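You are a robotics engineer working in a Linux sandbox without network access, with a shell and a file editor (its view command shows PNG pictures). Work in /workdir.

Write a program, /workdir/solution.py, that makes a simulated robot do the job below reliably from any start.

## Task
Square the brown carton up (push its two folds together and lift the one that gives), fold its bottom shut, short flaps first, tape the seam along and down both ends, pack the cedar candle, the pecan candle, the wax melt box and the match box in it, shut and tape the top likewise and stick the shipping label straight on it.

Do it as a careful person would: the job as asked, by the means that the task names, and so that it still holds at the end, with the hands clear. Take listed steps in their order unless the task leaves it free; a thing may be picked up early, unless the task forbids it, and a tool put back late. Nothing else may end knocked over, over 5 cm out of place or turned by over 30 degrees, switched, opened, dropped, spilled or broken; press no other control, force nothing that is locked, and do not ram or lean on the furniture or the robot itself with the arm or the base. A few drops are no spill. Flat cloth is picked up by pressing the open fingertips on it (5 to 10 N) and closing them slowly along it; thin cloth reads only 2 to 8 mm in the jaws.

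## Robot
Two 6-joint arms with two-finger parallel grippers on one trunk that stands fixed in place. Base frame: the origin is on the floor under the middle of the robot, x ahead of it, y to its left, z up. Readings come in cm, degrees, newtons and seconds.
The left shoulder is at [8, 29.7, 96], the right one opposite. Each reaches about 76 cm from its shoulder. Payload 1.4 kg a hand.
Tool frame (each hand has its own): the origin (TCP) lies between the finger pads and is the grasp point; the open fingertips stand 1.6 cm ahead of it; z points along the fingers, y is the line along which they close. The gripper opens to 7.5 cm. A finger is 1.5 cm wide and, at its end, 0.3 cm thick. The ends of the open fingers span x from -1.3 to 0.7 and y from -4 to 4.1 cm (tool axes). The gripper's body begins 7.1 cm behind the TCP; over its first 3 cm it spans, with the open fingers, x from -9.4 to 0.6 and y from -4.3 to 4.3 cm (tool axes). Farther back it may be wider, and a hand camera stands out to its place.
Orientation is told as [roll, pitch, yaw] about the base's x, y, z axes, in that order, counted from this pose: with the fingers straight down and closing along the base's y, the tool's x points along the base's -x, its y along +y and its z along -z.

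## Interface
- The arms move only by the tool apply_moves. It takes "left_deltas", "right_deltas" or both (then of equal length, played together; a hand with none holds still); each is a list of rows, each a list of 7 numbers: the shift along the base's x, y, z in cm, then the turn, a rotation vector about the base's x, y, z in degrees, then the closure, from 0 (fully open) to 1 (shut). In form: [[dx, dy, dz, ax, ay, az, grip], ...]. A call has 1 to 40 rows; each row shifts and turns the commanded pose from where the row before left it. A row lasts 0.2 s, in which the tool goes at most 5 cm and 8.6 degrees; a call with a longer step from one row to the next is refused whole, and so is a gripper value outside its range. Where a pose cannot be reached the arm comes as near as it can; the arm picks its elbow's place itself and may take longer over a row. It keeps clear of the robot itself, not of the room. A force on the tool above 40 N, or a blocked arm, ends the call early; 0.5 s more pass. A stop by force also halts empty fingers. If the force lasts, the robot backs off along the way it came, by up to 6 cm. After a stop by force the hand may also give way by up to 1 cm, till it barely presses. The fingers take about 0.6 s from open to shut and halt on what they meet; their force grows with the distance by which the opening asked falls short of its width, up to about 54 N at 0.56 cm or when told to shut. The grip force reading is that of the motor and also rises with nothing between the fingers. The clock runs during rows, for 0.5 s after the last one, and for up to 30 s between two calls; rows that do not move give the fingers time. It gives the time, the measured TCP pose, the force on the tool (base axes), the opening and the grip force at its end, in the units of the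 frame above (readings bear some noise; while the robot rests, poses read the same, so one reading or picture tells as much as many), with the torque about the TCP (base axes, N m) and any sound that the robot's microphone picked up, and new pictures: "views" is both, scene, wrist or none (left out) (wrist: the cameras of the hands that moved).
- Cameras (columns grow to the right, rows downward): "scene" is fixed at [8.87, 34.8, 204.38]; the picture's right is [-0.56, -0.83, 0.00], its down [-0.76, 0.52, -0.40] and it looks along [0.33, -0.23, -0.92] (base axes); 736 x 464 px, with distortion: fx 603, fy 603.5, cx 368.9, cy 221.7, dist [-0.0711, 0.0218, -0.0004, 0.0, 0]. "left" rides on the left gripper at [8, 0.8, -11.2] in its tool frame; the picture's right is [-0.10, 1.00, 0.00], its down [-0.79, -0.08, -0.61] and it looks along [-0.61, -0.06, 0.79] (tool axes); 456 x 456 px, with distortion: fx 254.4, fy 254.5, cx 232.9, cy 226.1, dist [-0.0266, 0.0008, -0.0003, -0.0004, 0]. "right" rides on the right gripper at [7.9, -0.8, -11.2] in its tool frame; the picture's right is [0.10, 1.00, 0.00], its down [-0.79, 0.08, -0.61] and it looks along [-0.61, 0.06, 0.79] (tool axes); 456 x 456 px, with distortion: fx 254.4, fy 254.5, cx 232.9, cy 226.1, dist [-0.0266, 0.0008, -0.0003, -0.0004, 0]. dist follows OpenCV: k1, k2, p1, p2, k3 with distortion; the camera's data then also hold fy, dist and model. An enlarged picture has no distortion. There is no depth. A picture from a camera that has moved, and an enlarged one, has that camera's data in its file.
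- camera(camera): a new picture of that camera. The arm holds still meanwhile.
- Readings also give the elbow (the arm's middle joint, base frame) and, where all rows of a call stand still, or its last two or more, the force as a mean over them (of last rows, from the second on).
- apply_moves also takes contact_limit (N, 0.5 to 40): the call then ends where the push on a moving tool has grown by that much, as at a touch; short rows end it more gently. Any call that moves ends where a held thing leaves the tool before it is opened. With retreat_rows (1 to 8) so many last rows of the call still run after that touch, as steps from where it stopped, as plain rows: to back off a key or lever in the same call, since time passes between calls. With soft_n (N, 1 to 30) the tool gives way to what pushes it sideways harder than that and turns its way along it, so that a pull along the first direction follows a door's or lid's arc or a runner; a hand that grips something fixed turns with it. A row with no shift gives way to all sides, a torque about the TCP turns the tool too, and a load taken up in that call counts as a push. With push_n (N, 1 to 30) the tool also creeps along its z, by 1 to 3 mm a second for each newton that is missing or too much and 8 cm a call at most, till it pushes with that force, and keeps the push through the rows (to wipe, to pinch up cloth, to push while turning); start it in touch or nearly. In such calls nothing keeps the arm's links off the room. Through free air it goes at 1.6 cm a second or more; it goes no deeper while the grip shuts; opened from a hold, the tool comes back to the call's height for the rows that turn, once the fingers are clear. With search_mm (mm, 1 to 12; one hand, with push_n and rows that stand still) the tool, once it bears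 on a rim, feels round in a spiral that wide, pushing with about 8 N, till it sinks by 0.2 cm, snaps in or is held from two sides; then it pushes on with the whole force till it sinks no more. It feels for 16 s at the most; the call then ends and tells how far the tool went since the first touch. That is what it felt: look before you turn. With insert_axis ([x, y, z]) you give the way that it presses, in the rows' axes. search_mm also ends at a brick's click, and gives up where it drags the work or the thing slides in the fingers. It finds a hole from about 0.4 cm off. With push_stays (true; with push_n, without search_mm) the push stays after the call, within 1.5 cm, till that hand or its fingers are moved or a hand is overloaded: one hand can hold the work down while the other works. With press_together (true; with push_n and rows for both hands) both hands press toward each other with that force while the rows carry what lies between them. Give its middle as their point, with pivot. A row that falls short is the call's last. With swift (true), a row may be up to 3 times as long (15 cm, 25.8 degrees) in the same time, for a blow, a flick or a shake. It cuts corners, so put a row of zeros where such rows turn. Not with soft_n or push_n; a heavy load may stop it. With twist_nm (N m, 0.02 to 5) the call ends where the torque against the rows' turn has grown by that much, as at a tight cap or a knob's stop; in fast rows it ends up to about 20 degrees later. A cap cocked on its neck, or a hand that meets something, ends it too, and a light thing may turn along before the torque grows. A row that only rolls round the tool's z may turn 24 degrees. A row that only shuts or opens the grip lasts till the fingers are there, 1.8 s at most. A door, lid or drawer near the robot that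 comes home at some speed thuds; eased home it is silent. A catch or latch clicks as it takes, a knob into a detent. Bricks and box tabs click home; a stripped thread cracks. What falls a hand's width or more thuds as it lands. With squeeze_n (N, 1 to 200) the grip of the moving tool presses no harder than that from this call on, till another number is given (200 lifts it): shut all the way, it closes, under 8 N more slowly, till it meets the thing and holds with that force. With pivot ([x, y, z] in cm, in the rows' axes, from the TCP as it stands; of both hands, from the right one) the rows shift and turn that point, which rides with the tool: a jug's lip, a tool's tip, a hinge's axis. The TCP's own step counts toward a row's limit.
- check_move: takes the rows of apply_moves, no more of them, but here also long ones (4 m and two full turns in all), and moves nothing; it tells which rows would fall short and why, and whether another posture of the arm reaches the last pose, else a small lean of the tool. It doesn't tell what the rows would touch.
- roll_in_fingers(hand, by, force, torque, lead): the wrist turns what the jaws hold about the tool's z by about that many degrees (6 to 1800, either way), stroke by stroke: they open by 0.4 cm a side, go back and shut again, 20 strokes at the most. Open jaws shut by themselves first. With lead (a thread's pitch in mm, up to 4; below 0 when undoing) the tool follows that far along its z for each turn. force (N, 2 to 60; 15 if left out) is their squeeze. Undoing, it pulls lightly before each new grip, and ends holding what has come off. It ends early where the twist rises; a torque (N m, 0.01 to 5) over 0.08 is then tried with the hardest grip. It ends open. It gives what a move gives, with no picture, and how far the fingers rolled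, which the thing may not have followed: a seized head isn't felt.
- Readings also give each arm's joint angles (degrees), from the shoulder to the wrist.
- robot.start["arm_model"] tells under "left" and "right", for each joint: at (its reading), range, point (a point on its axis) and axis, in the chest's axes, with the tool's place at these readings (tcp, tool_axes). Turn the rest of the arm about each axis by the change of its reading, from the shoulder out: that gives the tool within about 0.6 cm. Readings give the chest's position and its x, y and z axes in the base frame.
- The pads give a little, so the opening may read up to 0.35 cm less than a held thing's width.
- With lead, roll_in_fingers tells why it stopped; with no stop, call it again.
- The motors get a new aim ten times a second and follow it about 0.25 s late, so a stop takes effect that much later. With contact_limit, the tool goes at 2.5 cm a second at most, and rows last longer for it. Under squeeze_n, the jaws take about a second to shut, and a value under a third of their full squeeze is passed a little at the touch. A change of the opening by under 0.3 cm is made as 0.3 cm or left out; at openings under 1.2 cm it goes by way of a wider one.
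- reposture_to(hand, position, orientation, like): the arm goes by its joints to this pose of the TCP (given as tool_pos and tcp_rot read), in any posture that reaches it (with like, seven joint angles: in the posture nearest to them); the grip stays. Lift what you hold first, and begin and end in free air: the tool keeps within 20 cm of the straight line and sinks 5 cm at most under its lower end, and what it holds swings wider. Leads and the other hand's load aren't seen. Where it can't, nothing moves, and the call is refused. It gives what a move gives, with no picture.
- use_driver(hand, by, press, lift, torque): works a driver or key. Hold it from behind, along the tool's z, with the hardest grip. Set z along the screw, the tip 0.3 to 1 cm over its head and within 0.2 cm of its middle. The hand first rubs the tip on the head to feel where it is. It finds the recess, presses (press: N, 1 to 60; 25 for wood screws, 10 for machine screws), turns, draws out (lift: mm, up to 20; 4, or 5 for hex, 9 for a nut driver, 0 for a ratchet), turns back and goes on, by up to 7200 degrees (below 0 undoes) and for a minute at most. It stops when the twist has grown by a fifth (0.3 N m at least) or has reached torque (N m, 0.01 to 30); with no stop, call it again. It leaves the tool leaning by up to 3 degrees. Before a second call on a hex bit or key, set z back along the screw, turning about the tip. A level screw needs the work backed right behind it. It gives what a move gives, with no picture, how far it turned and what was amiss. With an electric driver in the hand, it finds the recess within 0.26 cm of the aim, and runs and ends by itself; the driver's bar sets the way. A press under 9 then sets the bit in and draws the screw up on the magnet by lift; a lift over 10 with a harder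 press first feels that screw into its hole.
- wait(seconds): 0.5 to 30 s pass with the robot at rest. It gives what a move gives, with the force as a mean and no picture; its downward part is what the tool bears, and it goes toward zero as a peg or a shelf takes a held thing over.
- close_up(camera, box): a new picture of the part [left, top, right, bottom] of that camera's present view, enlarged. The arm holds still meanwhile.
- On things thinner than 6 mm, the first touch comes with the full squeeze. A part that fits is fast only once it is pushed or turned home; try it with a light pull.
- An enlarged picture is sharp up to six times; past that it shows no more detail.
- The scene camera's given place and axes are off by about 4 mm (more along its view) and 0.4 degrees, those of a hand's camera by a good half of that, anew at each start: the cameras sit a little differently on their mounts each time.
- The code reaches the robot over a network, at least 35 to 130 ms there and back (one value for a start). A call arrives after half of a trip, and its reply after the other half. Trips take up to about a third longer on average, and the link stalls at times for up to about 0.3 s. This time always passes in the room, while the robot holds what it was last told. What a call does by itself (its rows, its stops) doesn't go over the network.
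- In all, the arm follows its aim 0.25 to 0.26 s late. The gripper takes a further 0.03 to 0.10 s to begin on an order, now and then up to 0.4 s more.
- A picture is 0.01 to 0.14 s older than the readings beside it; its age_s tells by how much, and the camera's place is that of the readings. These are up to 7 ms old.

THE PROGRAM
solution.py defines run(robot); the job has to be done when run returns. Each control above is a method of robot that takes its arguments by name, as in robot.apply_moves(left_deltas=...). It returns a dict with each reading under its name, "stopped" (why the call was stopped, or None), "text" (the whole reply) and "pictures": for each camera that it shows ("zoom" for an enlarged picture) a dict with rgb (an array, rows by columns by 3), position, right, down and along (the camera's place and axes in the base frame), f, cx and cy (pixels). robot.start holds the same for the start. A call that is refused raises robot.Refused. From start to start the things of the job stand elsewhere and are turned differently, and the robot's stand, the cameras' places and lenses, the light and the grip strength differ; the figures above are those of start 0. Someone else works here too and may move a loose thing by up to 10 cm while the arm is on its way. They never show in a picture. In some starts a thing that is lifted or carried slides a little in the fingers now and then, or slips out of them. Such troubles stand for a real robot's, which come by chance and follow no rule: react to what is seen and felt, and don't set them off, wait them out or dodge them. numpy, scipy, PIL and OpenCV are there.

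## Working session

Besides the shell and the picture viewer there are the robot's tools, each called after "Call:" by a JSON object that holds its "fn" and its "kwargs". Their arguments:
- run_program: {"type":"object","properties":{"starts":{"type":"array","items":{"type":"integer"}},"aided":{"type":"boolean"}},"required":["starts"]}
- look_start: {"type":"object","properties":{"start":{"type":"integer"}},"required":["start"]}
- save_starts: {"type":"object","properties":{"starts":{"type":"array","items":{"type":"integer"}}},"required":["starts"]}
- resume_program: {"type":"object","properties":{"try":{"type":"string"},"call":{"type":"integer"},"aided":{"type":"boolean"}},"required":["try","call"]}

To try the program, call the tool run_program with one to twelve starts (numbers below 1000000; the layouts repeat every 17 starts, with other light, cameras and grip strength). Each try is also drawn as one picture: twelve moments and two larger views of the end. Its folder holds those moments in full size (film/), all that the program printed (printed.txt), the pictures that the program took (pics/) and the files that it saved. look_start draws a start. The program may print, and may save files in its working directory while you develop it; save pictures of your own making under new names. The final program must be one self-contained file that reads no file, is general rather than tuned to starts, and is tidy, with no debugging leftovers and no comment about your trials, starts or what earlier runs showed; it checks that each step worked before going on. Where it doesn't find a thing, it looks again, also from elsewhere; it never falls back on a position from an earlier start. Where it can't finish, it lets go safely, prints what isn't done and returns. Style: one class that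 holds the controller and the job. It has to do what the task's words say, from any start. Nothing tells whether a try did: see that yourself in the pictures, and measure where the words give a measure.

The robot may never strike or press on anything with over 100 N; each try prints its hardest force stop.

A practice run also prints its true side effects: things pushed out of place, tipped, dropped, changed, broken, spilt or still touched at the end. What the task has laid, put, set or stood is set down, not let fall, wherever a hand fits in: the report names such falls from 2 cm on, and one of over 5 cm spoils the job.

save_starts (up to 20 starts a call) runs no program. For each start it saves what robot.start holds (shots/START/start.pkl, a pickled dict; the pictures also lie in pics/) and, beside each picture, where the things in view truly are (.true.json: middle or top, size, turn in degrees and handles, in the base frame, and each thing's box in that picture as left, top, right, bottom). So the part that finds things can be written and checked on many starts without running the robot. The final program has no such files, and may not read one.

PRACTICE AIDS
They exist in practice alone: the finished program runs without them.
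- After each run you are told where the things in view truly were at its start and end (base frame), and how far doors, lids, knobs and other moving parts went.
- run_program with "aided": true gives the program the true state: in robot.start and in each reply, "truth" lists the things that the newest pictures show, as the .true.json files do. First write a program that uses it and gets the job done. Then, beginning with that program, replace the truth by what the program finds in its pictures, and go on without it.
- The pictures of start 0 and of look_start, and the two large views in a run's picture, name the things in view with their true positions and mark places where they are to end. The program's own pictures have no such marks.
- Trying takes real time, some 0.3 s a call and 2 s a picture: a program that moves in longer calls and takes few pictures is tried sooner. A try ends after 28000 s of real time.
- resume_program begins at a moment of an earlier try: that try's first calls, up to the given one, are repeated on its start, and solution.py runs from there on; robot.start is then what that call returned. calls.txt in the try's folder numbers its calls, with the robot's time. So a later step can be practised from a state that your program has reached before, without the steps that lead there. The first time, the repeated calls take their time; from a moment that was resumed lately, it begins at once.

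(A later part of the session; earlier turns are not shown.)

```bash
cd /workdir && cat src/p3_open.py; for s in 120 121 128 130 132; do echo; echo == $s; sed -n '/@s2=/,/@s3=/p' runs/081_start$s/log.txt | cut -c1-260 | head -30; done
```

```text
    # ---- squaring the carton up

    def best(self, options, score, what):
        """The option with the highest score, which is its room in cm."""
        room, choice = max(((score(option), k) for k, option in enumerate(options)))
        self.log_(what, options[choice], room)
        if room < -1.5:
            raise RuntimeError(f'no room to {what}')
        return options[choice]

    def fold_pose(self, hand, flat, angle, along, outward, lean=None, standoff=0.):
        """The pose of a shut hand with the edge of its fingertips in the crease of its fold, the short walls at this angle."""
        if hand == 'left':
            point = (along, LENGTH / 2 + standoff + np.interp(angle, [0, 60], [.3, .7]), np.interp(angle, [80, 95], [0, .5]))
            usual = -np.clip(angle - 66, 32, 50)
        else:
            point, usual = (along, -LENGTH / 2 - WIDTH * cos(angle) - standoff - .3, WIDTH * sin(angle)), 15
        return tip_pose(apply(flat, point), leaning(heading(flat[:, 0]), outward, usual if lean is None else lean))

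    def opening_place(self, flat):
        """Where the carton has room to be bent over, near where it lies."""
        def room(frame):
            clear = min(self.clear_of(plate_points(carton_plates(lying(frame, a), angle=a))) for a in (70, OVERBEND))
            hands = [self.room(hand, [self.fold_pose(hand, frame, angle, 0, 26 - 4 * SIDE[hand]) for angle in (90, 125)], 0,
                               ('arm', 'table', 'carton')) for hand in SIDE]
            return min(2.5, clear, *hands) - .03 * np.linalg.norm(frame[:2, 3] - (middle, 0))
        middle = np.clip(44, self.edge + 11, self.bench[0] + 3)
        frames = [pose((middle + x, self.bench[1] + y, TABLE), rot(Z, yaw)) for x in (-3, 0, 3)
                  for y in (-5, -2, 1, 4) for yaw in (0, heading(flat[:, 0]) / 2)]
        return self.best(frames, room, 'open the carton')

    def fold_stances(self, flat):
        """Where along the folds the hands have room to meet them, and how far each of them leans outward and sideways."""
        def stances(along):
            def room(hand, stance):
                entry = self.fold_pose(hand, flat, 0, along, *stance, ENTRY_GAP)
                awkward = np.abs(vec(*stance) - (10, np.roll(FOLD_LEANS[hand], -self.setbacks)[0])).sum()
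                return min(1.2, self.room(hand, [shifted(entry, 6 * Z), entry], 0, ('arm', 'table', 'carton'))) - .015 * awkward
            return {hand: max((room(hand, stance), stance) for stance in itertools.product((0, 10, 20, 30), FOLD_LEANS[hand]))
                    for hand in SIDE}

        along = self.best((-3, 0, 3), lambda along: min(stances(along).values())[0] - .05 * abs(along), 'reach the folds')
        self.log_('stances', [s[1] for s in stances(along).values()], [s[0] for s in stances(along).values()])
        return along, {hand: stance[1] for hand, stance in stances(along).items()}

    def meet_folds(self):
        """Feels for the table beside each fold, raises the right fingertips to their crease, and pushes the carton against them."""
        at = lambda hand, standoff=ENTRY_GAP: self.fold_pose(hand, flat, 0, along, *stances[hand], standoff)
        if self.angle < 5:
            self.place_carton(lying(lying_frame(self.carton, self.angle), FLAT), angle=FLAT)
        for _ in self.till_still(hands=SIDE, bent=.2):
            flat = lying_frame(self.carton, self.angle)
            along, stances = self.fold_stances(flat)
            for hand in SIDE:
                self.travel(hand, shifted(at(hand), 7 * Z), gap=0)
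        flat = lying_frame(self.carton, self.angle)
        across = flat[:3, 1]
        self.follow({hand: [shifted(at(hand), 3 * Z)] for hand in SIDE}, step=1.5)
        places = {hand: shifted(at(hand), self.lag(hand) * (1, 1, 0)) for hand in SIDE}
        self.follow({hand: [shifted(M, 3 * Z), shifted(M, -1.2 * Z)] for hand, M in places.items()}, step=.45, hold=2)
        floor = {hand: self.tip(hand)[2] - TABLE for hand in SIDE}
        crease = TABLE + floor['right'] + CARD + WIDTH * sin(self.angle) - .1 - .6 * sin(max(stances['right'][1], 0))
        self.move('right', shifted(places['right'], (floor['right'] + .3) * Z), step=.5)
        for _ in range(8):
            missing = crease - self.tip('right')[2]
            if abs(missing) < .08:
                break
            self.move('right', shifted(self.aim['right'], .7 * missing * Z), step=.3)
        self.note_('raised', list(floor.values()), missing * 10)
        shift = (self.tip('right') - apply(at('right', 0), FINGERTIP)) @ across - WIDTH * (1 - cos(self.angle))
        flat = shifted(flat, shift * across)
        stand = shifted(at('left', 0), floor['left'] * Z)
        self.move('left', loaded('left', stand, -2 * across - 2 * Z), loaded('left', stand, -7 * across - 3 * Z), step=.5, hold=2)
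        self.note_('met', shift, self.span())
        return flat, along, floor, stances

    def span(self):
        return np.linalg.norm(self.tip('left') - self.tip('right'))

    def raise_walls(self):
        """Pushes the folds together, lifts the right one, and takes the walls past upright."""
        flat, along, floor, stances = self.meet_folds()
        goal = self.opening_place(flat)

        def pushing(angle, push, slid=0., lift=0., drag=0., leant=1.):
            frame = blend(flat, goal, slid)
            outward = {'left': np.interp(slid, [0, 1], [stances['left'][0], 22]),
                       'right': np.interp(angle, [15, 75], [stances['right'][0], 30])}
            left, right = (shifted(blend(self.fold_pose(hand, frame, angle, along, *stances[hand]),
                                         self.fold_pose(hand, frame, angle, along, outward[hand]), leant), floor[hand] * Z) for hand in SIDE)
            right = shifted(right, lift * Z)
            force = push * unit(apply(left, FINGERTIP) - apply(right, FINGERTIP))
            extra = drag * unit(goal[:3, 3] - flat[:3, 3]) - np.interp(angle, [75, 90], [6, 0]) * Z
            return loaded('left', left, extra - force * (1, 1, 0)), loaded('right', right, force)

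        def run(*states, step=1., hold=1):
            return self.follow(dict(zip(SIDE, zip(*states))), step=step, turn=3, hold=hold)

        def opens():
            run(pushing(FLAT, 7, lift=.6, leant=0), pushing(FLAT, 7, lift=3, leant=.3), pushing(FLAT, 8, lift=5), step=.6)
            for push, lift in ((14, 5), (19, 3.5), (23, 2.5)):
                self.note_(push, self.span(), self.tip('right')[2] - TABLE)
                if not (self.gripped(35, 1.6) and run(pushing(FLAT, push, lift=lift), step=.6, hold=2) and self.gripped(34, 3)):
                    break
                run(pushing(30, 14), pushing(45, 10), step=.7)
                self.log_('45', push, [self.span(), self.tip('right')[2] - TABLE])
                if self.gripped(32, 2.1) and self.tip('right')[2] > TABLE + 7:
                    return True
            return False

        if (self.gripped(LENGTH + WIDTH + .3, 1.2) and opens()
                and run(pushing(60, 7.5), pushing(75, 6), pushing(95, 5)) and self.gripped(24.5, 3)
                and run(pushing(95, 5, .05, drag=2), pushing(95, 5, 1, drag=2)) and self.gripped(24, 3.5)):
            run(pushing(110, 5, 1), pushing(124, 5, 1), hold=3)
            self.note_(124, self.span())
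            run(pushing(110, 2, 1), pushing(95, 1, 1), pushing(80, 0, 1), step=1.5)
            self.place_carton(lying(goal, 80), angle=80)
        elif self.span() > 33:
            run(pushing(FLAT, 5, lift=4, leant=.3), pushing(FLAT, 3, lift=1, leant=0))
        else:
            self.follow({hand: [self.measured(hand)] for hand in SIDE}, step=1)
        aside = flat[:3, 1] * (.7 if self.span() > 33 else 3.5)
        self.follow({hand: [shifted(self.aim[hand], SIDE[hand] * aside * far + rise * Z) for far, rise in ((1, .7), (1.6, 7))] for hand in SIDE})

    def see_lying(self):
        """Finds the carton lying on its front wall, at whatever angle its walls stand."""
        flat, found = lying_frame(self.carton, self.angle), []
        for angle in (self.angle, FLAT, 30, 60, 85):
            self.place_carton(lying(flat, angle), angle=angle)
            found.append((self.look_at_carton(doubt=12 if found else 4, bent=8), self.carton, self.angle))
            if found[0][0] > GOOD_FIT + .12:
                return
            for hand in SIDE:
                self.park(hand, flat[:3, 3])
        _, K, angle = max(found, key=lambda sight: sight[0])
        self.place_carton(K, angle=angle)

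    def gripped(self, span, slack):
        """Whether the two hands' fingertips are so far apart."""
        return abs(self.span() - span) < slack

    def bend_over(self, farthest):
        """Presses on top of the lying carton and takes it over to the farthest angle."""
        angle, flat = self.angle, lying_frame(self.carton, self.angle)
        way, across = np.sign(farthest - angle), flat[:3, 1]

        def on_top(at, press, push=0., lift=0.):
            point = apply(flat, (0, 4 - LENGTH / 2 - WIDTH * cos(at), WIDTH * sin(at) + 2 * CARD + lift))
            return loaded('right', tip_pose(point, leaning(heading(flat[:, 0]), 22, 0)), way * push * across - press * Z)

        self.travel('right', on_top(angle, 0, lift=4), gap=2)
        self.move('right', on_top(angle, 4, 1), step=1)
        self.move('right', *(on_top(at, np.interp(past, [-15, 0, 30, 60], [6, 9, 8, 6]), np.interp(past, [-15, 10, 40], [2.5, 3, 0]))
                             for at in np.linspace(angle, farthest, 8)[1:] for past in [way * (at - 90)]), step=1, hold=3)
        self.note_('bent')
        self.move('right', *(on_top(90 + part * (farthest - 90), 3 * part) for part in (.75, .5, .25, .1)),
                  on_top(90, 0, lift=4), step=1)
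        self.place_carton(lying(flat, 88), angle=88)

    def square_up(self):
        """Opens the flat carton, and bends it so far over that it springs back square."""
        if self.angle < 50:
            self.raise_walls()
            self.see_lying()
        if self.angle < 50:
            raise RuntimeError('the carton does not open')
        farthest = 124
        for _ in range(4):
            if abs(self.angle - 90) < 2.5:
                return
            farthest = min(farthest + 1.5 * (90 - self.angle), 155) if self.angle < 90 else 72 - 1.5 * (self.angle - 90)
            self.bend_over(farthest)
            self.look_at_carton(doubt=3, bent=6)
        if abs(self.angle - 90) > 6:
            raise RuntimeError('the carton does not stay square')

== 120
@s2=40 t65 edge 21.0 board [57.5 3.3] 26 bench [39 -5] gun[0.5 0.0]-1 mat[0.5 -0.1]-2 wax[0.4 -0.3]-1 ced[0.4 -0.2] pec[0.4 -0.1] shi[-0.1 -0.3]-0 False
<reach the folds: [-3] 0.6> <stances: [10 -22 10 -5] 0.7 1.2> #45 saw q0.90/3  err[0.4 -0.2 -0.2]-0,-0 | K[36.5 -5.1 76.7]
<open the carton: [42.2 -10.2 76.0]-0 2.2> <45: [14] 35.4 10.0> <45: [19] 35.4 9.9> <45: [23] 35.4 9.7> #62 saw q0.95/1  err[0.4 -0.1 -0.1]-0,-0 | K[37.2 -5.8 76.7] x92

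attempt>square_up

@e1=62 t110 Could not square the carton up: the carton does not open.
#67 saw q0.97/1  err[0.4 -0.2 -0.1]-1,-0 | K[37.2 -5.7 76.7]
<reach the folds: [-3] 1.0> <stances: [10 -22 10 -13] 1.2 1.2> #72 saw q0.93/3  err[0.4 -0.3 -0.2]-1,-0 | K[37.2 -5.8 76.8]
<open the carton: [42.2 -10.2 76.0]0 2.2> <45: [14] 35.4 10.0> <45: [19] 33.1 10.6> #90 saw q0.94/1  err[0.3 -0.3 0.0]-1,0 | w79 K[42.3 -12.7 83.5] x95
#95 saw q0.93/1  err[0.4 -0.2 0.0]-1,0 | w88 K[42.3 -13.4 83.6]

@s3=95 t179 <work on the carton: [41.0 -4.0 88.4]36 2.6> <hold the carton: [1] -0.9> <pinch: [40 60 60 40 15 15] > #100 saw q0.93/1  err[0.3 -0.2 0.0]-1,0 | 

== 121
@s2=40 t71 edge 35.5 board [71.5 2.6] 28 bench [54 -4] gun[-0.2 0.7]-1 mat[-0.2 0.5]-1 wax[-0.1 0.4]0 ced[-0.2 0.5] pec[-0.3 0.5] shi[-0.2 0.1]-0 False
<reach the folds: [0] -0.1> <stances: [30 -22 30 -13] -0.1 0.0> #46 saw q0.69/3  err[0.1 0.4 -0.1]0,-0 | K[50.6 -3.9 76.7]
<open the carton: [43.5 -2.6 76.0]0 2.4> <45: [14] 35.4 8.9> <45: [19] 35.4 8.7> <45: [23] 35.4 8.8> #63 saw q0.94/1  err[0.1 0.4 -0.1]0,0 | K[50.5 -4.3 76.7] x81

attempt>square_up

@e1=63 t121 Could not square the carton up: the carton does not open.
#69 saw q0.94/1  err[0.1 0.3 0.0]0,1 | K[50.5 -4.2 76.6]
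<reach the folds: [-3] 0.2> <stances: [10 -22 20 -13] 0.3 1.0> #74 saw q0.83/3  err[0.1 0.2 -0.2]0,-1 | K[50.5 -4.3 76.7]
<open the carton: [43.5 -2.6 76.0]0 2.4> <45: [14] 35.3 8.8> <45: [19] 35.3 9.0> <45: [23] 35.3 9.2> #94 saw q0.89/1  err[0.1 0.4 0.0]0,0 | K[50.5 -4.9 76.7] x84

attempt>square_up

@e2=94 t180 Could not square the carton up: the carton does not open.
#98 saw q0.96/1  err[0.1 0.3 0.0]-0,1 | K[50.5 -4.8 76.6]
<reach the folds: [-3] 0.6> <stances: [10 -22 30 5] 0.8 0.9> #103 saw q0.83/3  err[0.1 0.3 -0.1]0,-0 | 
<open the carton: [43.5 -2.6 76.0]-3 2.4> <45: [14] 35.3 9.0> <45: [19] 35.3 9.0> <45: [23] 32.2 12.6> #124 saw q0.99/1  err[0.1 0.3 0.0]0,0 | w79 K[43.5 -4.6 83.5] x96
#131 saw q0.85/3  err[0.1 0.4 0.0]0,-1 | w88 K[43.8 -5.3 83.6]

@s3=131 t258 <work on the carton: [49.0 -1.0 88.5]46 2.1> <hold the carton: [0] 0.5> <pinch: [32 30 60 40 30 30] > #136 saw q0.86/1  err[0.1 0.3 0.0]0,-0 | 

== 128
@s2=40 t70 edge 20.0 board [54.0 12.4] 22 bench [37 0] gun[-0.1 0.6]-0 mat[0.0 0.5]-1 wax[-0.1 0.4]-1 ced[0.0 0.5] pec[-0.1 0.5] shi[0.1 0.1]-1 False
<reach the folds: [3] 0.9> <stances: [10 -27 10 -13] 1.2 1.1> #45 saw q0.94/3  err[-0.1 0.3 -0.2]-0,-0 | K[35.0 -0.5 76.8]
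<open the carton: [37.0 -2.3 76.0]-6 2.4> <45: [14] 35.0 8.4> <45: [19] 35.0 8.4> <45: [23] 34.9 8.3> #62 saw q0.98/1  err[-0.1 0.3 -0.2]-0,-0 | K[35.1 -1.5 76.7]

attempt>square_up

@e1=62 t118 Could not square the carton up: the carton does not open.
#66 saw q0.98/1  err[-0.1 0.2 -0.2]-0,-0 | K[35.2 -1.5 76.7]
<reach the folds: [3] 0.8> <stances: [10 -22 10 -13] 1.2 1.0> #72 saw q0.95/3  err[-0.1 0.2 -0.2]0,-0 | K[35.1 -1.5 76.8]
<open the carton: [37.0 -2.3 76.0]-6 2.4> <45: [14] 32.5 10.4> #89 saw q0.98/1  err[-0.1 0.1 0.0]-0,1 | w79 K[36.9 -5.3 83.5] x89
#94 saw q0.94/1  err[-0.1 0.2 0.0]-0,0 | w87 K[36.8 -5.6 83.6]
#99 saw q0.93/1  err[-0.1 0.2 0.0]-0,0 | w90 K[36.8 -6.1 83.6] x90

@s3=99 t199 <work on the carton: [39.0 -4.0 88.4]36 1.6> <hold the carton: [0] 0.2> <pinch: [32 15 45 32 15 15] > #104 saw q0.93/1  err[-0.1 0.2 0.0]-0,0 | 

== 130
@s2=55 t84 edge 25.5 board [57.0 -2.1] 30 bench [41 -7] gun[0.5 0.0]-0 mat[0.4 -0.1]-1 wax[0.4 -0.3]-1 ced[0.5 -0.2] pec[0.3 -0.2] shi[0.1 -0.2]-1 [31 55]
<reach the folds: [-3] 0.0> <stances: [10 -27 30 -13] 1.2 0.1> #61 saw q0.85/3  err[0.3 -0.1 -0.1]-1,0 | K[40.2 -7.1 76.7]
<open the carton: [41.0 -9.1 76.0]4 2.2> #73 saw q0.98/1  err[0.2 0.0 0.1]-0,2 | K[40.1 -7.4 76.7] x100

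attempt>square_up

@e2=73 t115 Could not square the carton up: the carton does not open.
#78 saw q0.98/1  err[0.3 -0.1 0.1]-1,2 | K[40.1 -7.3 76.7]
<reach the folds: [-3] -0.3> <stances: [10 -22 30 -13] 1.2 -0.2> #84 saw q0.86/3  err[0.3 -0.1 -0.1]-1,0 | K[40.1 -7.4 76.7]
<open the carton: [41.0 -9.1 76.0]5 2.2> #96 saw q0.93/1  err[0.2 -0.1 0.1]-0,2 | K[40.1 -7.5 76.7] x101

attempt>square_up

@e3=96 t153 Could not square the carton up: the carton does not open.
#101 saw q0.98/1  err[0.2 -0.1 0.2]-1,2 | K[40.0 -7.3 76.6]
<reach the folds: [-3] -0.6> <stances: [10 -27 30 -13] 1.2 -0.5> #108 saw q0.85/3  err[0.2 -0.1 -0.1]-1,0 | K[40.0 -7.4 76.7]
<open the carton: [41.0 -9.1 76.0]5 2.2> #119 saw q0.97/1  err[0.3 0.0 0.1]-0,2 | K[39.6 -7.6 76.7] x102

attempt>square_up

@e4=119 t191 

== 132
@s2=61 t88 edge 25.0 board [59.5 10.7] 22 bench [42 2] gun[0.3 0.3]-1 mat[0.0 0.1]-0 wax[-0.1 0.1]-0 ced[0.0 0.1] pec[0.0 0.2] shi[-0.3 -0.4]-2 [40 64]
<reach the folds: [0] 1.2> <stances: [10 -27 10 -5] 1.2 1.2> #66 saw q0.89/3  err[0.0 0.0 -0.1]-0,-0 | K[39.7 1.7 76.7]
<open the carton: [44.0 -0.3 76.0]0 2.5> <45: [14] 32.6 11.0> #86 saw q0.97/1  err[-0.1 0.0 0.0]-0,1 | w79 K[44.4 -2.9 83.5] x95
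#93 saw q0.87/3  err[0.0 0.0 0.0]-0,-1 | w88 K[44.5 -3.3 83.6]
#100 saw q0.86/3  err[0.0 0.1 0.0]-0,-1 | w91 K[44.7 -4.5 83.6] x96

@s3=100 t167 <work on the carton: [43.0 -1.0 88.4]36 2.8> <hold the carton: [1] 0.1> <pinch: [32 60 60 32 30 30] > #105 saw q0.88/1  err[0.0 0.1 0.0]-0,-0 | K[44.6 -4.5 83.6]
```

```bash
cd /workdir && for d in runs/07[5-9]_* runs/08[01]_*; do [ -f $d/log.txt ] && echo "${d:5} $(sed -n '/@s2=/,/@s3=/p' $d/log.txt | grep -ao '<stances[^]]*]\|<45[^>]*>' | sed 's/<stances: /\n   /; s/<45: //; s/>//' | tr '\n' ' ' | tr -s ' ')"; done; grep -n "FOLD_LEANS\|ENTRY_GAP =\|^CARD\|CARD,\|FINGERTIP =" src/p0_geom.py; grep -n "def leaning" -A8 src/p0_geom.py;  grep -n "def tip_pose" -A5 src/p0_geom.py; grep -n "def carton_plates" -B22 -A32 src/p0_geom.py; head -c 2500 dev/p3_pin.bak
```

```text
078_start0  [30 -27 10 -5] [14] 32.3 10.9 
078_start1  [10 -22 10 -5] [14] 32.8 10.3 
078_start14 
078_start2  [20 -22 30 15] [14] 33.3 10.2 
078_start7  [10 -27 10 5] [14] 35.2 9.8 [19] 33.0 10.3 
078_start8 
079_start2 
080_start102  [30 -27 10 -5] [14] 32.6 10.8 
080_start105  [10 -27 30 15] [14] 35.2 8.6 [19] 35.2 8.8 [23] 35.1 8.7 [10 -27 30 15] [14] 35.2 8.8 [19] 35.1 9.0 [23] 35.1 9.1 [10 -27 30 5] [14] 32.9 10.6 
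080_start106  [10 -22 10 -13] [14] 32.7 10.4 
080_start107  [20 -27 10 5] [14] 33.9 9.6 
080_start108  [20 -27 20 -5] [14] 35.3 9.3 [19] 35.3 9.2 [23] 33.0 10.7 
080_start110  [10 -22 10 -13] [14] 32.7 10.9 
080_start112  [10 -27 10 -13] [14] 32.7 10.6 
080_start114  [10 -27 20 -13] [14] 32.7 10.4 
080_start116  [10 -22 10 -13] [14] 32.8 10.7 
080_start118  [30 -27 10 -5] [14] 32.8 10.9 
081_start120  [10 -22 10 -5] [14] 35.4 10.0 [19] 35.4 9.9 [23] 35.4 9.7 [10 -22 10 -13] [14] 35.4 10.0 [19] 33.1 10.6 
081_start121  [30 -22 30 -13] [14] 35.4 8.9 [19] 35.4 8.7 [23] 35.4 8.8 [10 -22 20 -13] [14] 35.3 8.8 [19] 35.3 9.0 [23] 35.3 9.2 [10 -22 30 5] [14] 35.3 9.0 [19] 35.3 9.0 [23] 32.2 12.6 
081_start126  [10 -27 10 -5] [14] 33.4 9.5 
081_start127  [10 -27 10 -13] [14] 35.2 9.7 [19] 32.7 10.9 
081_start128  [10 -27 10 -13] [14] 35.0 8.4 [19] 35.0 8.4 [23] 34.9 8.3 [10 -22 10 -13] [14] 32.5 10.4 
081_start129  [10 -27 10 -13] [14] 32.7 10.7 
081_start130  [10 -27 30 -13] [10 -22 30 -13] [10 -27 30 -13] 
081_start132  [10 -27 10 -5] [14] 32.6 11.0 
081_start133  [10 -22 0 -13] [14] 35.2 9.7 [19] 35.2 9.8 [23] 33.0 10.3 
081_start134  [10 -27 10 -5] [14] 35.0 9.6 [19] 32.8 10.5 
26:FINGERTIP = np.array([0, 0, 1.6])
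41:LENGTH, WIDTH, CARD, FLAP = 21., 14.5, .35, 7.35
48:ENTRY_GAP, FOLD_LEANS = .7, {'left': (-27, -22), 'right': (-5, -13, 5)}
76:CARD_TINT = np.array([.21, -.33, 4.8])
129:def leaning(yaw=0., outward=0., leftward=0.):
130-    """The tool's axes with the fingers swung from straight down, all then turned by the yaw."""
131-    return rot(Z, yaw) @ rot(X, leftward) @ rot(Y, -outward) @ DOWN
132-
133-
134-def nudge(p, point):
135-    """A shift by the first three values and a turn about the point by the last three."""
136-    return pose(point + p[:3], Rotation.from_rotvec(p[3:], degrees=True).as_matrix()) @ pose(-point)
137-
124:def tip_pose(point, R, aside=0.):
125-    """The tool pose that has the end of the fingers, or a place so far aside of it along y, at this point."""
126-    return pose(point - R @ (FINGERTIP + aside * Y), R)
127-
128-
129-def leaning(yaw=0., outward=0., leftward=0.):
310-
311-
312-def spun(degrees, axis=2):
313-    """A turn about the frame's x, y or z as a pose."""
314-    M, (i, j) = np.eye(4), ((1, 2), (2, 0), (0, 1))[axis]
315-    M[[i, i, j, j], [i, j, i, j]] = cos(degrees), -sin(degrees), sin(degrees), cos(degrees)
316-    return M
317-
318-
319-def wall_frame(wall, angle=90.):
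320-    """The pose of the middle of a wall's inner face in the carton's frame, y inward."""
321-    if wall in LONG_WALLS:
322-        side = 1 if wall == 'back' else -1
323-        return pose(side * WIDTH / 2 * vec(-cos(angle), sin(angle), 0)) @ spun(90 + 90 * side)
324-    return pose(SIDE[wall] * LENGTH / 2 * X) @ spun(90 + 90 * SIDE[wall] - angle)
325-
326-
327-def flap_frame(wall, end, fold=0., angle=90.):
328-    """A flap's pose at the middle of its hinge: x along it, y toward its inner side, z out to its edge."""
329-    return wall_frame(wall, angle) @ pose((0, -CARD / 2, end * HINGE[wall]), np.diag([end, 1., end])) @ spun(-fold, 0)
330-
331-
332:def carton_plates(K, folds=None, angle=90.):
333-    """The walls and flaps as boxes. Folds holds the flaps' angles by (wall, end); end is 1 on top, -1 below."""
334-    plates = {}
335-    for wall, width in WALLS.items():
336-        plates['carton ' + wall] = (K @ wall_frame(wall, angle) @ pose((0, -CARD / 2, 0)), vec(width / 2, CARD / 2, HINGE[wall]))
337-        for end in (1, -1):
338-            flap = flap_frame(wall, end, (folds or {}).get((wall, end), 0.), angle) @ pose((0, 0, FLAP / 2))
339-            plates[f'carton {wall} {end}'] = (K @ flap, vec(width / 2 - .3, CARD / 2, FLAP / 2))
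340-    return plates
341-
342-
343-def plate_corners(plates):
344-    return np.concatenate([box_corners(*plate) for plate in plates.values()])
345-
346-
347-def plate_points(plates):
348-    grid = np.array([(x, 0, z) for x in np.linspace(-1, 1, 7) for z in (-1, 0, 1)])
349-    return np.concatenate([apply(M, grid * half) for M, half in plates.values()])
350-
351-
352-def apart(K, other):
353-    """By how many cm two poses of the carton differ."""
354-    return np.linalg.norm(apply(K, np.diag((10, 7, 7))) - apply(other, np.diag((10, 7, 7))), axis=1).max()
355-
356-
357-def standing(K, folds=None, angle=90.):
358-    """The carton's pose raised or lowered so that it rests on the table."""
359-    return shifted(K, (TABLE - plate_corners(carton_plates(K, folds, angle))[:, 2].min()) * Z)
360-
361-
362-def lying(flat, angle):
363-    """The carton's pose while it lies on its front wall, whose frame has x toward the top flaps."""
364-    return flat @ pose((0, -WIDTH / 2 * cos(angle), CARD + WIDTH / 2 * sin(angle)), np.column_stack([Y, Z, X]))

    # ---- squaring the carton up

    def best(self, options, score, what):
        """The option with the highest score, which is its room in cm."""
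        room, choice = max(((score(option), k) for k, option in enumerate(options)))
        self.log_(what, options[choice], room)
        if room < -1.5:
            raise RuntimeError(f'no room to {what}')
        return options[choice]

    def fold_pose(self, hand, flat, angle, along, outward, standoff=0., lean=None):
        """The pose of a shut hand at its fold of the carton, whose short walls stand at this angle."""
        if hand == 'left':
            point = (along, LENGTH / 2 + .7 + standoff, np.interp(angle, [80, 95], [0, .5]))
            usual = -np.clip(angle - 66, 27, 50)
        else:
            out, down = np.interp(angle, [0, 90, 125], [0, .6, 1.2]), np.interp(angle, [0, 20, 90], [0, .4, .8])
            point = (along, -LENGTH / 2 - WIDTH * cos(angle) - standoff - out, WIDTH * sin(angle) - down)
            usual = np.interp(angle, [15, 80], [0, -12])
        return tip_pose(apply(flat, point), leaning(heading(flat[:, 0]), outward, usual if lean is None else lean))

    def opening_place(self, flat):
        """Where the carton has room to be bent over, near where it lies."""
        def room(frame):
            clear = min(self.clear_of(plate_points(carton_plates(lying(frame, a), angle=a))) for a in (70, OVERBEND))
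            hands = [self.room(hand, [self.fold_pose(hand, frame, angle, 0, 26 - 4 * SIDE[hand]) for angle in (90, 125)], 0,
                               ('arm', 'table', 'carton')) for hand in SIDE]
            return min(2.5, clear, *hands) - .03 * np.linalg.norm(frame[:2, 3] - (middle, 0))
        middle = np.clip(44, self.edge + 11, self.bench[0] + 3)
        frames = [pose((middle + x, self.bench[1] + y, TABLE), rot(Z, yaw)) for x in (-3, 0, 3)
                  for y in (-5, -2, 1, 4) for yaw in (0, heading(flat[:, 0]) / 2)]
        return self.best(frames, room, 'open the carton')

    def fold_stances(self, flat):
        """Where along the folds the hands meet them, how far the carton is first pushed left, and how the hands lean."""
        def stances(option):
            along, shift = option

            def room(hand, outward):
                entry = self.fold_pose(hand, flat, 0, along, outward, ENTRY_GAP, ENTRY_LEAN[hand])
                path = [shifted(entry, 6 * Z), entry, self.fold_pose(hand, flat, 0, along, outward, SIDE[hand] * shift)]
             
```

```bash
cd /workdir && sed -n 1,82p src/p0_geom.py; grep -n "^def loaded" -A14 src/p0_geom.py; sed -n 1,135p src/p1_ctl.py
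```

```text
"""Makes up a flat carton, packs it, tapes it and labels it with a two-armed robot.

Lengths are in cm, angles in degrees, forces in N. Poses are 4 x 4 matrices in the base frame.
"""
import contextlib
import itertools
import re

import cv2
import numpy as np
from scipy.optimize import least_squares
from scipy.sparse.csgraph import dijkstra
from scipy.spatial.transform import Rotation

X, Y, Z = np.eye(3)
DOWN = np.diag([-1., 1., -1.])
SIDE = {'left': 1, 'right': -1}
OTHER = {'left': 'right', 'right': 'left'}
TABLE, TRAY = 76., 76.4
FREE_AIR, ATTEMPTS = 3., 4
NO_LOAD, NO_WEIGHT = np.zeros((0, 4)), (0., np.zeros(3))

# The arms. Joints: swing, shoulder, elbow, wrist pitch, wrist yaw, roll.
SHOULDER_OUT, UPPER_ARM, FOREARM, WRIST_LINK = 2., 26.4, 25.22, 7.4
WRIST = np.array([-4.4, 0, -16.63])
FINGERTIP = np.array([0, 0, 1.6])
TIP_BALLS = 16
PALM = np.array([.65, 0, -2.2])
JOINT_LOW = np.array([-140, -88, 3, -74.2, -88, -118])
JOINT_HIGH = np.array([140, 118, 161.2, 101.8, 88, 118])
LINK_GUARD = np.array([.6, .3, 1.1, 2.9, 1, 0, 0, 0, 0, 1.5, 1])
JOINT_STIFFNESS = np.array([80., 80, 80, 10, 10, 10])
# How large the errors usually are. An arm's: six joint offsets, its camera's shift and turn, its base's shift and tilt.
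ARM_ERRORS = np.array([1, 1, 1, 2.5, 2, 2, .2, .2, .25, .25, .25, .25, .8, .8, .5, .6, .6])
SCENE_ERRORS = np.array([.4, .4, .5, .35, .35, .35])
JOINT_PLAY = .2
GOOD_FIT, POOR_FIT = .58, .42
CAMERA, SIGHT = np.array([8, 0, -11.2]), np.array([-.22, 0, .975])

# The carton. Its frame has x toward the left wall, y toward the back wall and z toward the top.
LENGTH, WIDTH, CARD, FLAP = 21., 14.5, .35, 7.35
LONG_HINGE, SHORT_HINGE = 5.1, 4.7
LONG_WALLS = ('front', 'back')
WALLS = {'front': LENGTH, 'back': LENGTH, 'left': WIDTH, 'right': WIDTH}
HINGE = {wall: LONG_HINGE if wall in LONG_WALLS else SHORT_HINGE for wall in WALLS}
REACH, FLOOR = LONG_HINGE + FLAP, CARD / 2 - SHORT_HINGE
FLAT, OVERBEND = 2., 135.
ENTRY_GAP, FOLD_LEANS = .7, {'left': (-27, -22), 'right': (-5, -13, 5)}
PINCH, LIGHT_PINCH, PINCH_ROLL, ITEM_SQUEEZE = 8., 6., 15., 14.
# The way of the fingers astride a wall: how far below its hinge, and how far inside of it.
ASTRIDE = (-8, .8), (-5.5, .8), (-3, 1.2), (-1, 1.6), (.4, 1.6), (1.8, 1.6), (3.2, 1.6), (3.2, .4)

# The tape gun. Its frame has its origin at the head end of the handle, x toward the head and z along the roll's axis.
GUN_HEIGHT, GUN_WEIGHT, HANDLE_WIDTH = 2.9, 5., 2.2
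HUB, HUB_RADIUS, HANDLE = np.array([5.9, 2.8, 2.5]), 3.67, np.array([-6.5, 0, 0])
GUN_CENTRE, ROLLER, ROLLER_RADIUS = np.array([4., 1, 0]), np.array([16.55, -3.3, 0]), 1.2
GUN_BALLS = np.array([(x, 0, 0, 1.7) for x in (-11.5, -9, -6.5, -4, -1.5)]
                     + [(6.15 + 2.7 * np.cos(a), 2.7 + 2.7 * np.sin(a), 0, 3.1) for a in np.arange(8) * np.pi / 4]
                     + [(x, y, z, 1.3) for x, y in ((1, -1.3), (8, -2), (13, -2), (16.5, -3.3)) for z in (-1.7, 1.7)])

# The roller's way round the seam: along it, above it, the gun's lean, and the push along the seam and down.
ONTO_THE_TOP = [(3, 5, -40, 0, 0), (3, 3, -40, 0, 0), (3, 1.2, -40, 0, 0), (3, 1.2, -40, 0, 8)]
UP_THE_WALL = [(-15, -6, 0, 0, 0), (-13.5, -6, 3, 0, 0), (-12.05, -6, 6, 0, 0), (-12.05, -6, 6, 6, 0),
               (-12.05, -3, 6, 6, 0), (-12.05, -1, 6, 4, 0), (-12.05, .4, 6, 1.8, 0), (-10, 1.3, 4, 0, 0),
               (-8.5, 1.2, -1, 0, 8), (-6.8, 1.2, -9, 0, 10), (-5, 1.2, -17, 0, 10), (-1, 1.2, -31, 0, 10), (3, 1.2, -40, 0, 9)]
DOWN_THE_WALL = [(6, 1.2, -45, 0, 8), (9.5, 1.2, -50, 0, 6.5), (11.5, 1, -52, 0, 3), (12.05, -.5, -52, -1.5, 0),
                 (12.05, -2, -52, -5, 0), (12.05, -5.5, -52, -6, 0)]
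CUT = [(12.05, -5.2, -42, -6, 0), (12.2, -5, -31, -7, 0), (12.6, -5, -19, -7, 0), (16, -5, -15, 0, 0), (18, -1, -10, 0, 0)]

# The label lies on its feeder. Its frame has x toward its far end.
LABEL_LENGTH, LABEL_WIDTH, LABEL_HEIGHT, LABEL_BITE = 11.4, 7.6, 83.5, 1.3
LABEL_DROOP, LABEL_DIP, LABEL_ASIDE, DAB = 16., 30., 2.6, 7.

# Colours as the direction and its spread in the plane of log(red / green) and log(blue / green).
HUES = {'green': (-138, 25), 'orange': (-54, 14), 'red': (-10, 17), 'purple': (55, 35), 'teal': (178, 20)}
CARD_TINT = np.array([.21, -.33, 4.8])


def vec(*values):
    return np.array(values, float)


239:def loaded(hand, M, force, point=None):
240-    """The command that leaves the soft arm at M while the tool exerts this force at the point."""
241-    q = solve_joints(hand, M)[0]
242-    _, points, joint_axes = arm_frames(hand, q)
243-    point = apply(M, FINGERTIP) if point is None else point
244-    torque = np.cross(joint_axes, point - points) @ force / 100
245-    return arm_frames(hand, np.clip(q + np.degrees(torque / JOINT_STIFFNESS), JOINT_LOW + 1, JOINT_HIGH - 1))[0]
246-
247-
248-def base_error(hand, errors):
249-    return nudge(np.r_[errors[12:], 0], arm_base(hand))
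250-
251-
252-def true_pose(hand, read, errors):
253-    """Where the tool truly is when the arm, which has these errors, reads that pose."""
class Packer:
    """The controller of the two arms, and the job."""

    def __init__(self, robot):
        self.robot = robot
        self.reply = robot.start
        self.errors = {hand: 0 * ARM_ERRORS for hand in SIDE}
        self.scene, self.scene_fix = robot.start['pictures']['scene'], np.eye(4)
        self.aim = {hand: self.read(hand) for hand in SIDE}
        self.sent, self.unsure = dict(self.aim), set()
        self.lenses = {hand: moved_picture(robot.start['pictures'][hand], inverse(self.read(hand))) for hand in SIDE}
        self.weight = {hand: NO_WEIGHT for hand in SIDE}
        self.closure = {hand: 0. for hand in SIDE}
        self.load = {hand: NO_LOAD for hand in SIDE}
        self.world = {'robot': (pose((5.5, 0, 75.3)), vec(13.5, 42.5, 15)),
                      'mast': (pose((-4, 0, 150)), vec(7, 7, 62)),
                      **{hand + ' shoulder': (pose(arm_base(hand) + X), vec(5, 5, 4.5)) for hand in SIDE},
                      'table': (pose((70, 0, TABLE - 20)), vec(50, 120, 20))}
        self.carton, self.folds, self.angle, self.card = None, {}, FLAT, CARD_TINT
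        self.items, self.packed, self.strips = {}, {}, set()
        self.packing = self.gun = self.gun_home = self.label = self.label_hold = None
        self.held = self.grip = self.lost_at = None
        self.heard, self.setbacks, self.random = '', 0, np.random.default_rng(0)

    # ---- readings

    def call(self, name, **arguments):
        reply = getattr(self.robot, name)(**arguments)
        self.heard += reply.get('heard') or ''
        if 'left_tool_pos' in reply:
            self.reply = reply
        return reply

    def read(self, hand):
        turn = Rotation.from_euler('xyz', self.reply[hand + '_tcp_rot'], degrees=True).as_matrix()
        return pose(self.reply[hand + '_tool_pos'], turn @ DOWN)

    def measured(self, hand):
        return true_pose(hand, self.read(hand), self.errors[hand])

    def joints(self, hand, M, give=0.):
        errors = self.errors[hand]
        return solve_joints(hand, M)[0], solve_joints(hand, inverse(base_error(hand, errors)) @ M, errors[:6], give)[1]

    def lag(self, hand, point=FINGERTIP):
        """How far this point of the tool has come to rest short of its aim."""
        return apply(self.aim[hand], point) - apply(self.measured(hand), point)

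    def tip(self, hand):
        return apply(self.measured(hand), FINGERTIP)

    def gap(self, hand):
        return self.reply[hand + '_finger_gap']

    def force(self, hand):
        return np.array(self.reply[hand + '_wrist_force'], float)

    def place_carton(self, K, folds=None, angle=None):
        """Notes the carton's pose, and such of its flaps' angles and its walls' angle as have changed."""
        self.carton, self.folds, self.angle = K, {**self.folds, **(folds or {})}, angle or self.angle
        self.world.update(carton_plates(K, self.folds, self.angle))

    def place_item(self, name, M):
        self.items[name], self.world['item ' + name] = M, (M, ITEMS[name][2] / 2)

    # ---- moving

    def bearing(self, hand, M):
        """The command that brings the hand to M, given the arm's errors and the weight of what it holds."""
        weight, centre = self.weight[hand]
        return read_pose(hand, loaded(hand, M, weight * Z, apply(M, centre)) if weight else M, self.errors[hand])

    def follow(self, paths, gaps=None, step=2.5, turn=6., hold=1, **options):
        """Takes the hands through their waypoints in step with each other. False if the robot stopped short."""
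        for hand, gap in (gaps or {}).items():
            self.closure[hand] = float(np.clip(1 - gap / 7.5, 0, 1))
        paths = {hand: [self.aim[hand], *paths.get(hand, [self.aim[hand]])] for hand in {**paths, **(gaps or {})}}
        rows = in_step(paths, step, turn)
        self.aim.update({hand: poses[-1] for hand, poses in rows.items()})
        rows = {hand: [self.sent[hand]] + [self.bearing(hand, M) for M in poses[1:]] for hand, poses in rows.items()}
        rows = in_step(rows, min(1.5 * step, 4.9), min(1.5 * turn, 8.5))
        rows = {hand: poses + poses[-1:] * hold for hand, poses in rows.items()}
        for first in range(0, max(map(len, rows.values())) - 1, 40):
            part = {hand: poses[first:first + 41] for hand, poses in rows.items()}
            deltas = {hand + '_deltas': [np.r_[B[:3, 3] - A[:3, 3], rotvec(B[:3, :3] @ A[:3, :3].T),
                                               self.closure[hand]].tolist() for A, B in zip(poses, poses[1:])]
                      for hand, poses in part.items()}
            reply = self.call('apply_moves', **deltas, **options)
            short = {key.split()[0]: int(re.search(r'\d+', text).group()) for key, text in reply.items() if 'out of reach' in key}
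            for hand, poses in part.items():
                self.sent[hand] = self.read(hand) if reply['stopped'] else poses[min(short.values(), default=-1) - (hand in short)]
                if reply['stopped'] or short:
                    self.aim[hand] = self.measured(hand)
                    self.unsure.add(hand)
            self.check_hold()
            if reply['stopped'] or short:
                return False
        return True

    def settle(self, hand):
        """After a call that ended early the commanded pose is known only roughly: sets it anew, in free air."""
        if hand in self.unsure:
            M = self.sent[hand]
            turn = Rotation.from_matrix(M[:3, :3] @ DOWN).as_euler('xyz', degrees=True)
            with contextlib.suppress(self.robot.Refused):
                if not self.call('reposture_to', hand=hand, position=M[:3, 3].tolist(), orientation=turn.tolist())['stopped']:
                    self.unsure.remove(hand)
        return True

    def check_hold(self):
        name = self.held
        if name and self.gap('left') < (ITEMS[name][2][1] if name in ITEMS else HANDLE_WIDTH) - 1.2 and not self.dry:
            self.let_go()
            self.lost_at = np.r_[self.tip('left')[:2], TRAY]
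            raise RuntimeError(f'the {name} slipped out of the fingers')

    def let_go(self):
        self.held, self.load['left'], self.weight['left'] = None, NO_LOAD, NO_WEIGHT

    def move(self, hand, *poses, gap=None, **options):
        return self.follow({hand: poses or [self.aim[hand]]}, None if gap is None else {hand: gap}, **options)

    def reach(self, hand, M, step=1.):
        """Takes the hand to M, leading it by what it trails."""
        self.move(hand, shifted(M, self.lag(hand).clip(-.8, .8)), step=step)
        for _ in range(2):
            off = apply(M, FINGERTIP) - self.tip(hand)
            if np.linalg.norm(off) > .2:
                self.move(hand, shifted(self.aim[hand], off.clip(-.7, .7)), step=step)

    def balls(self, hand, q, gap=None):
        gap = self.gap(hand) if gap is None else gap
        return arm_balls(hand, q, np.vstack([hand_balls(hand, gap), self.load[hand]]))

    def clearances(self, hand, q, gap=None, skip=()):
```

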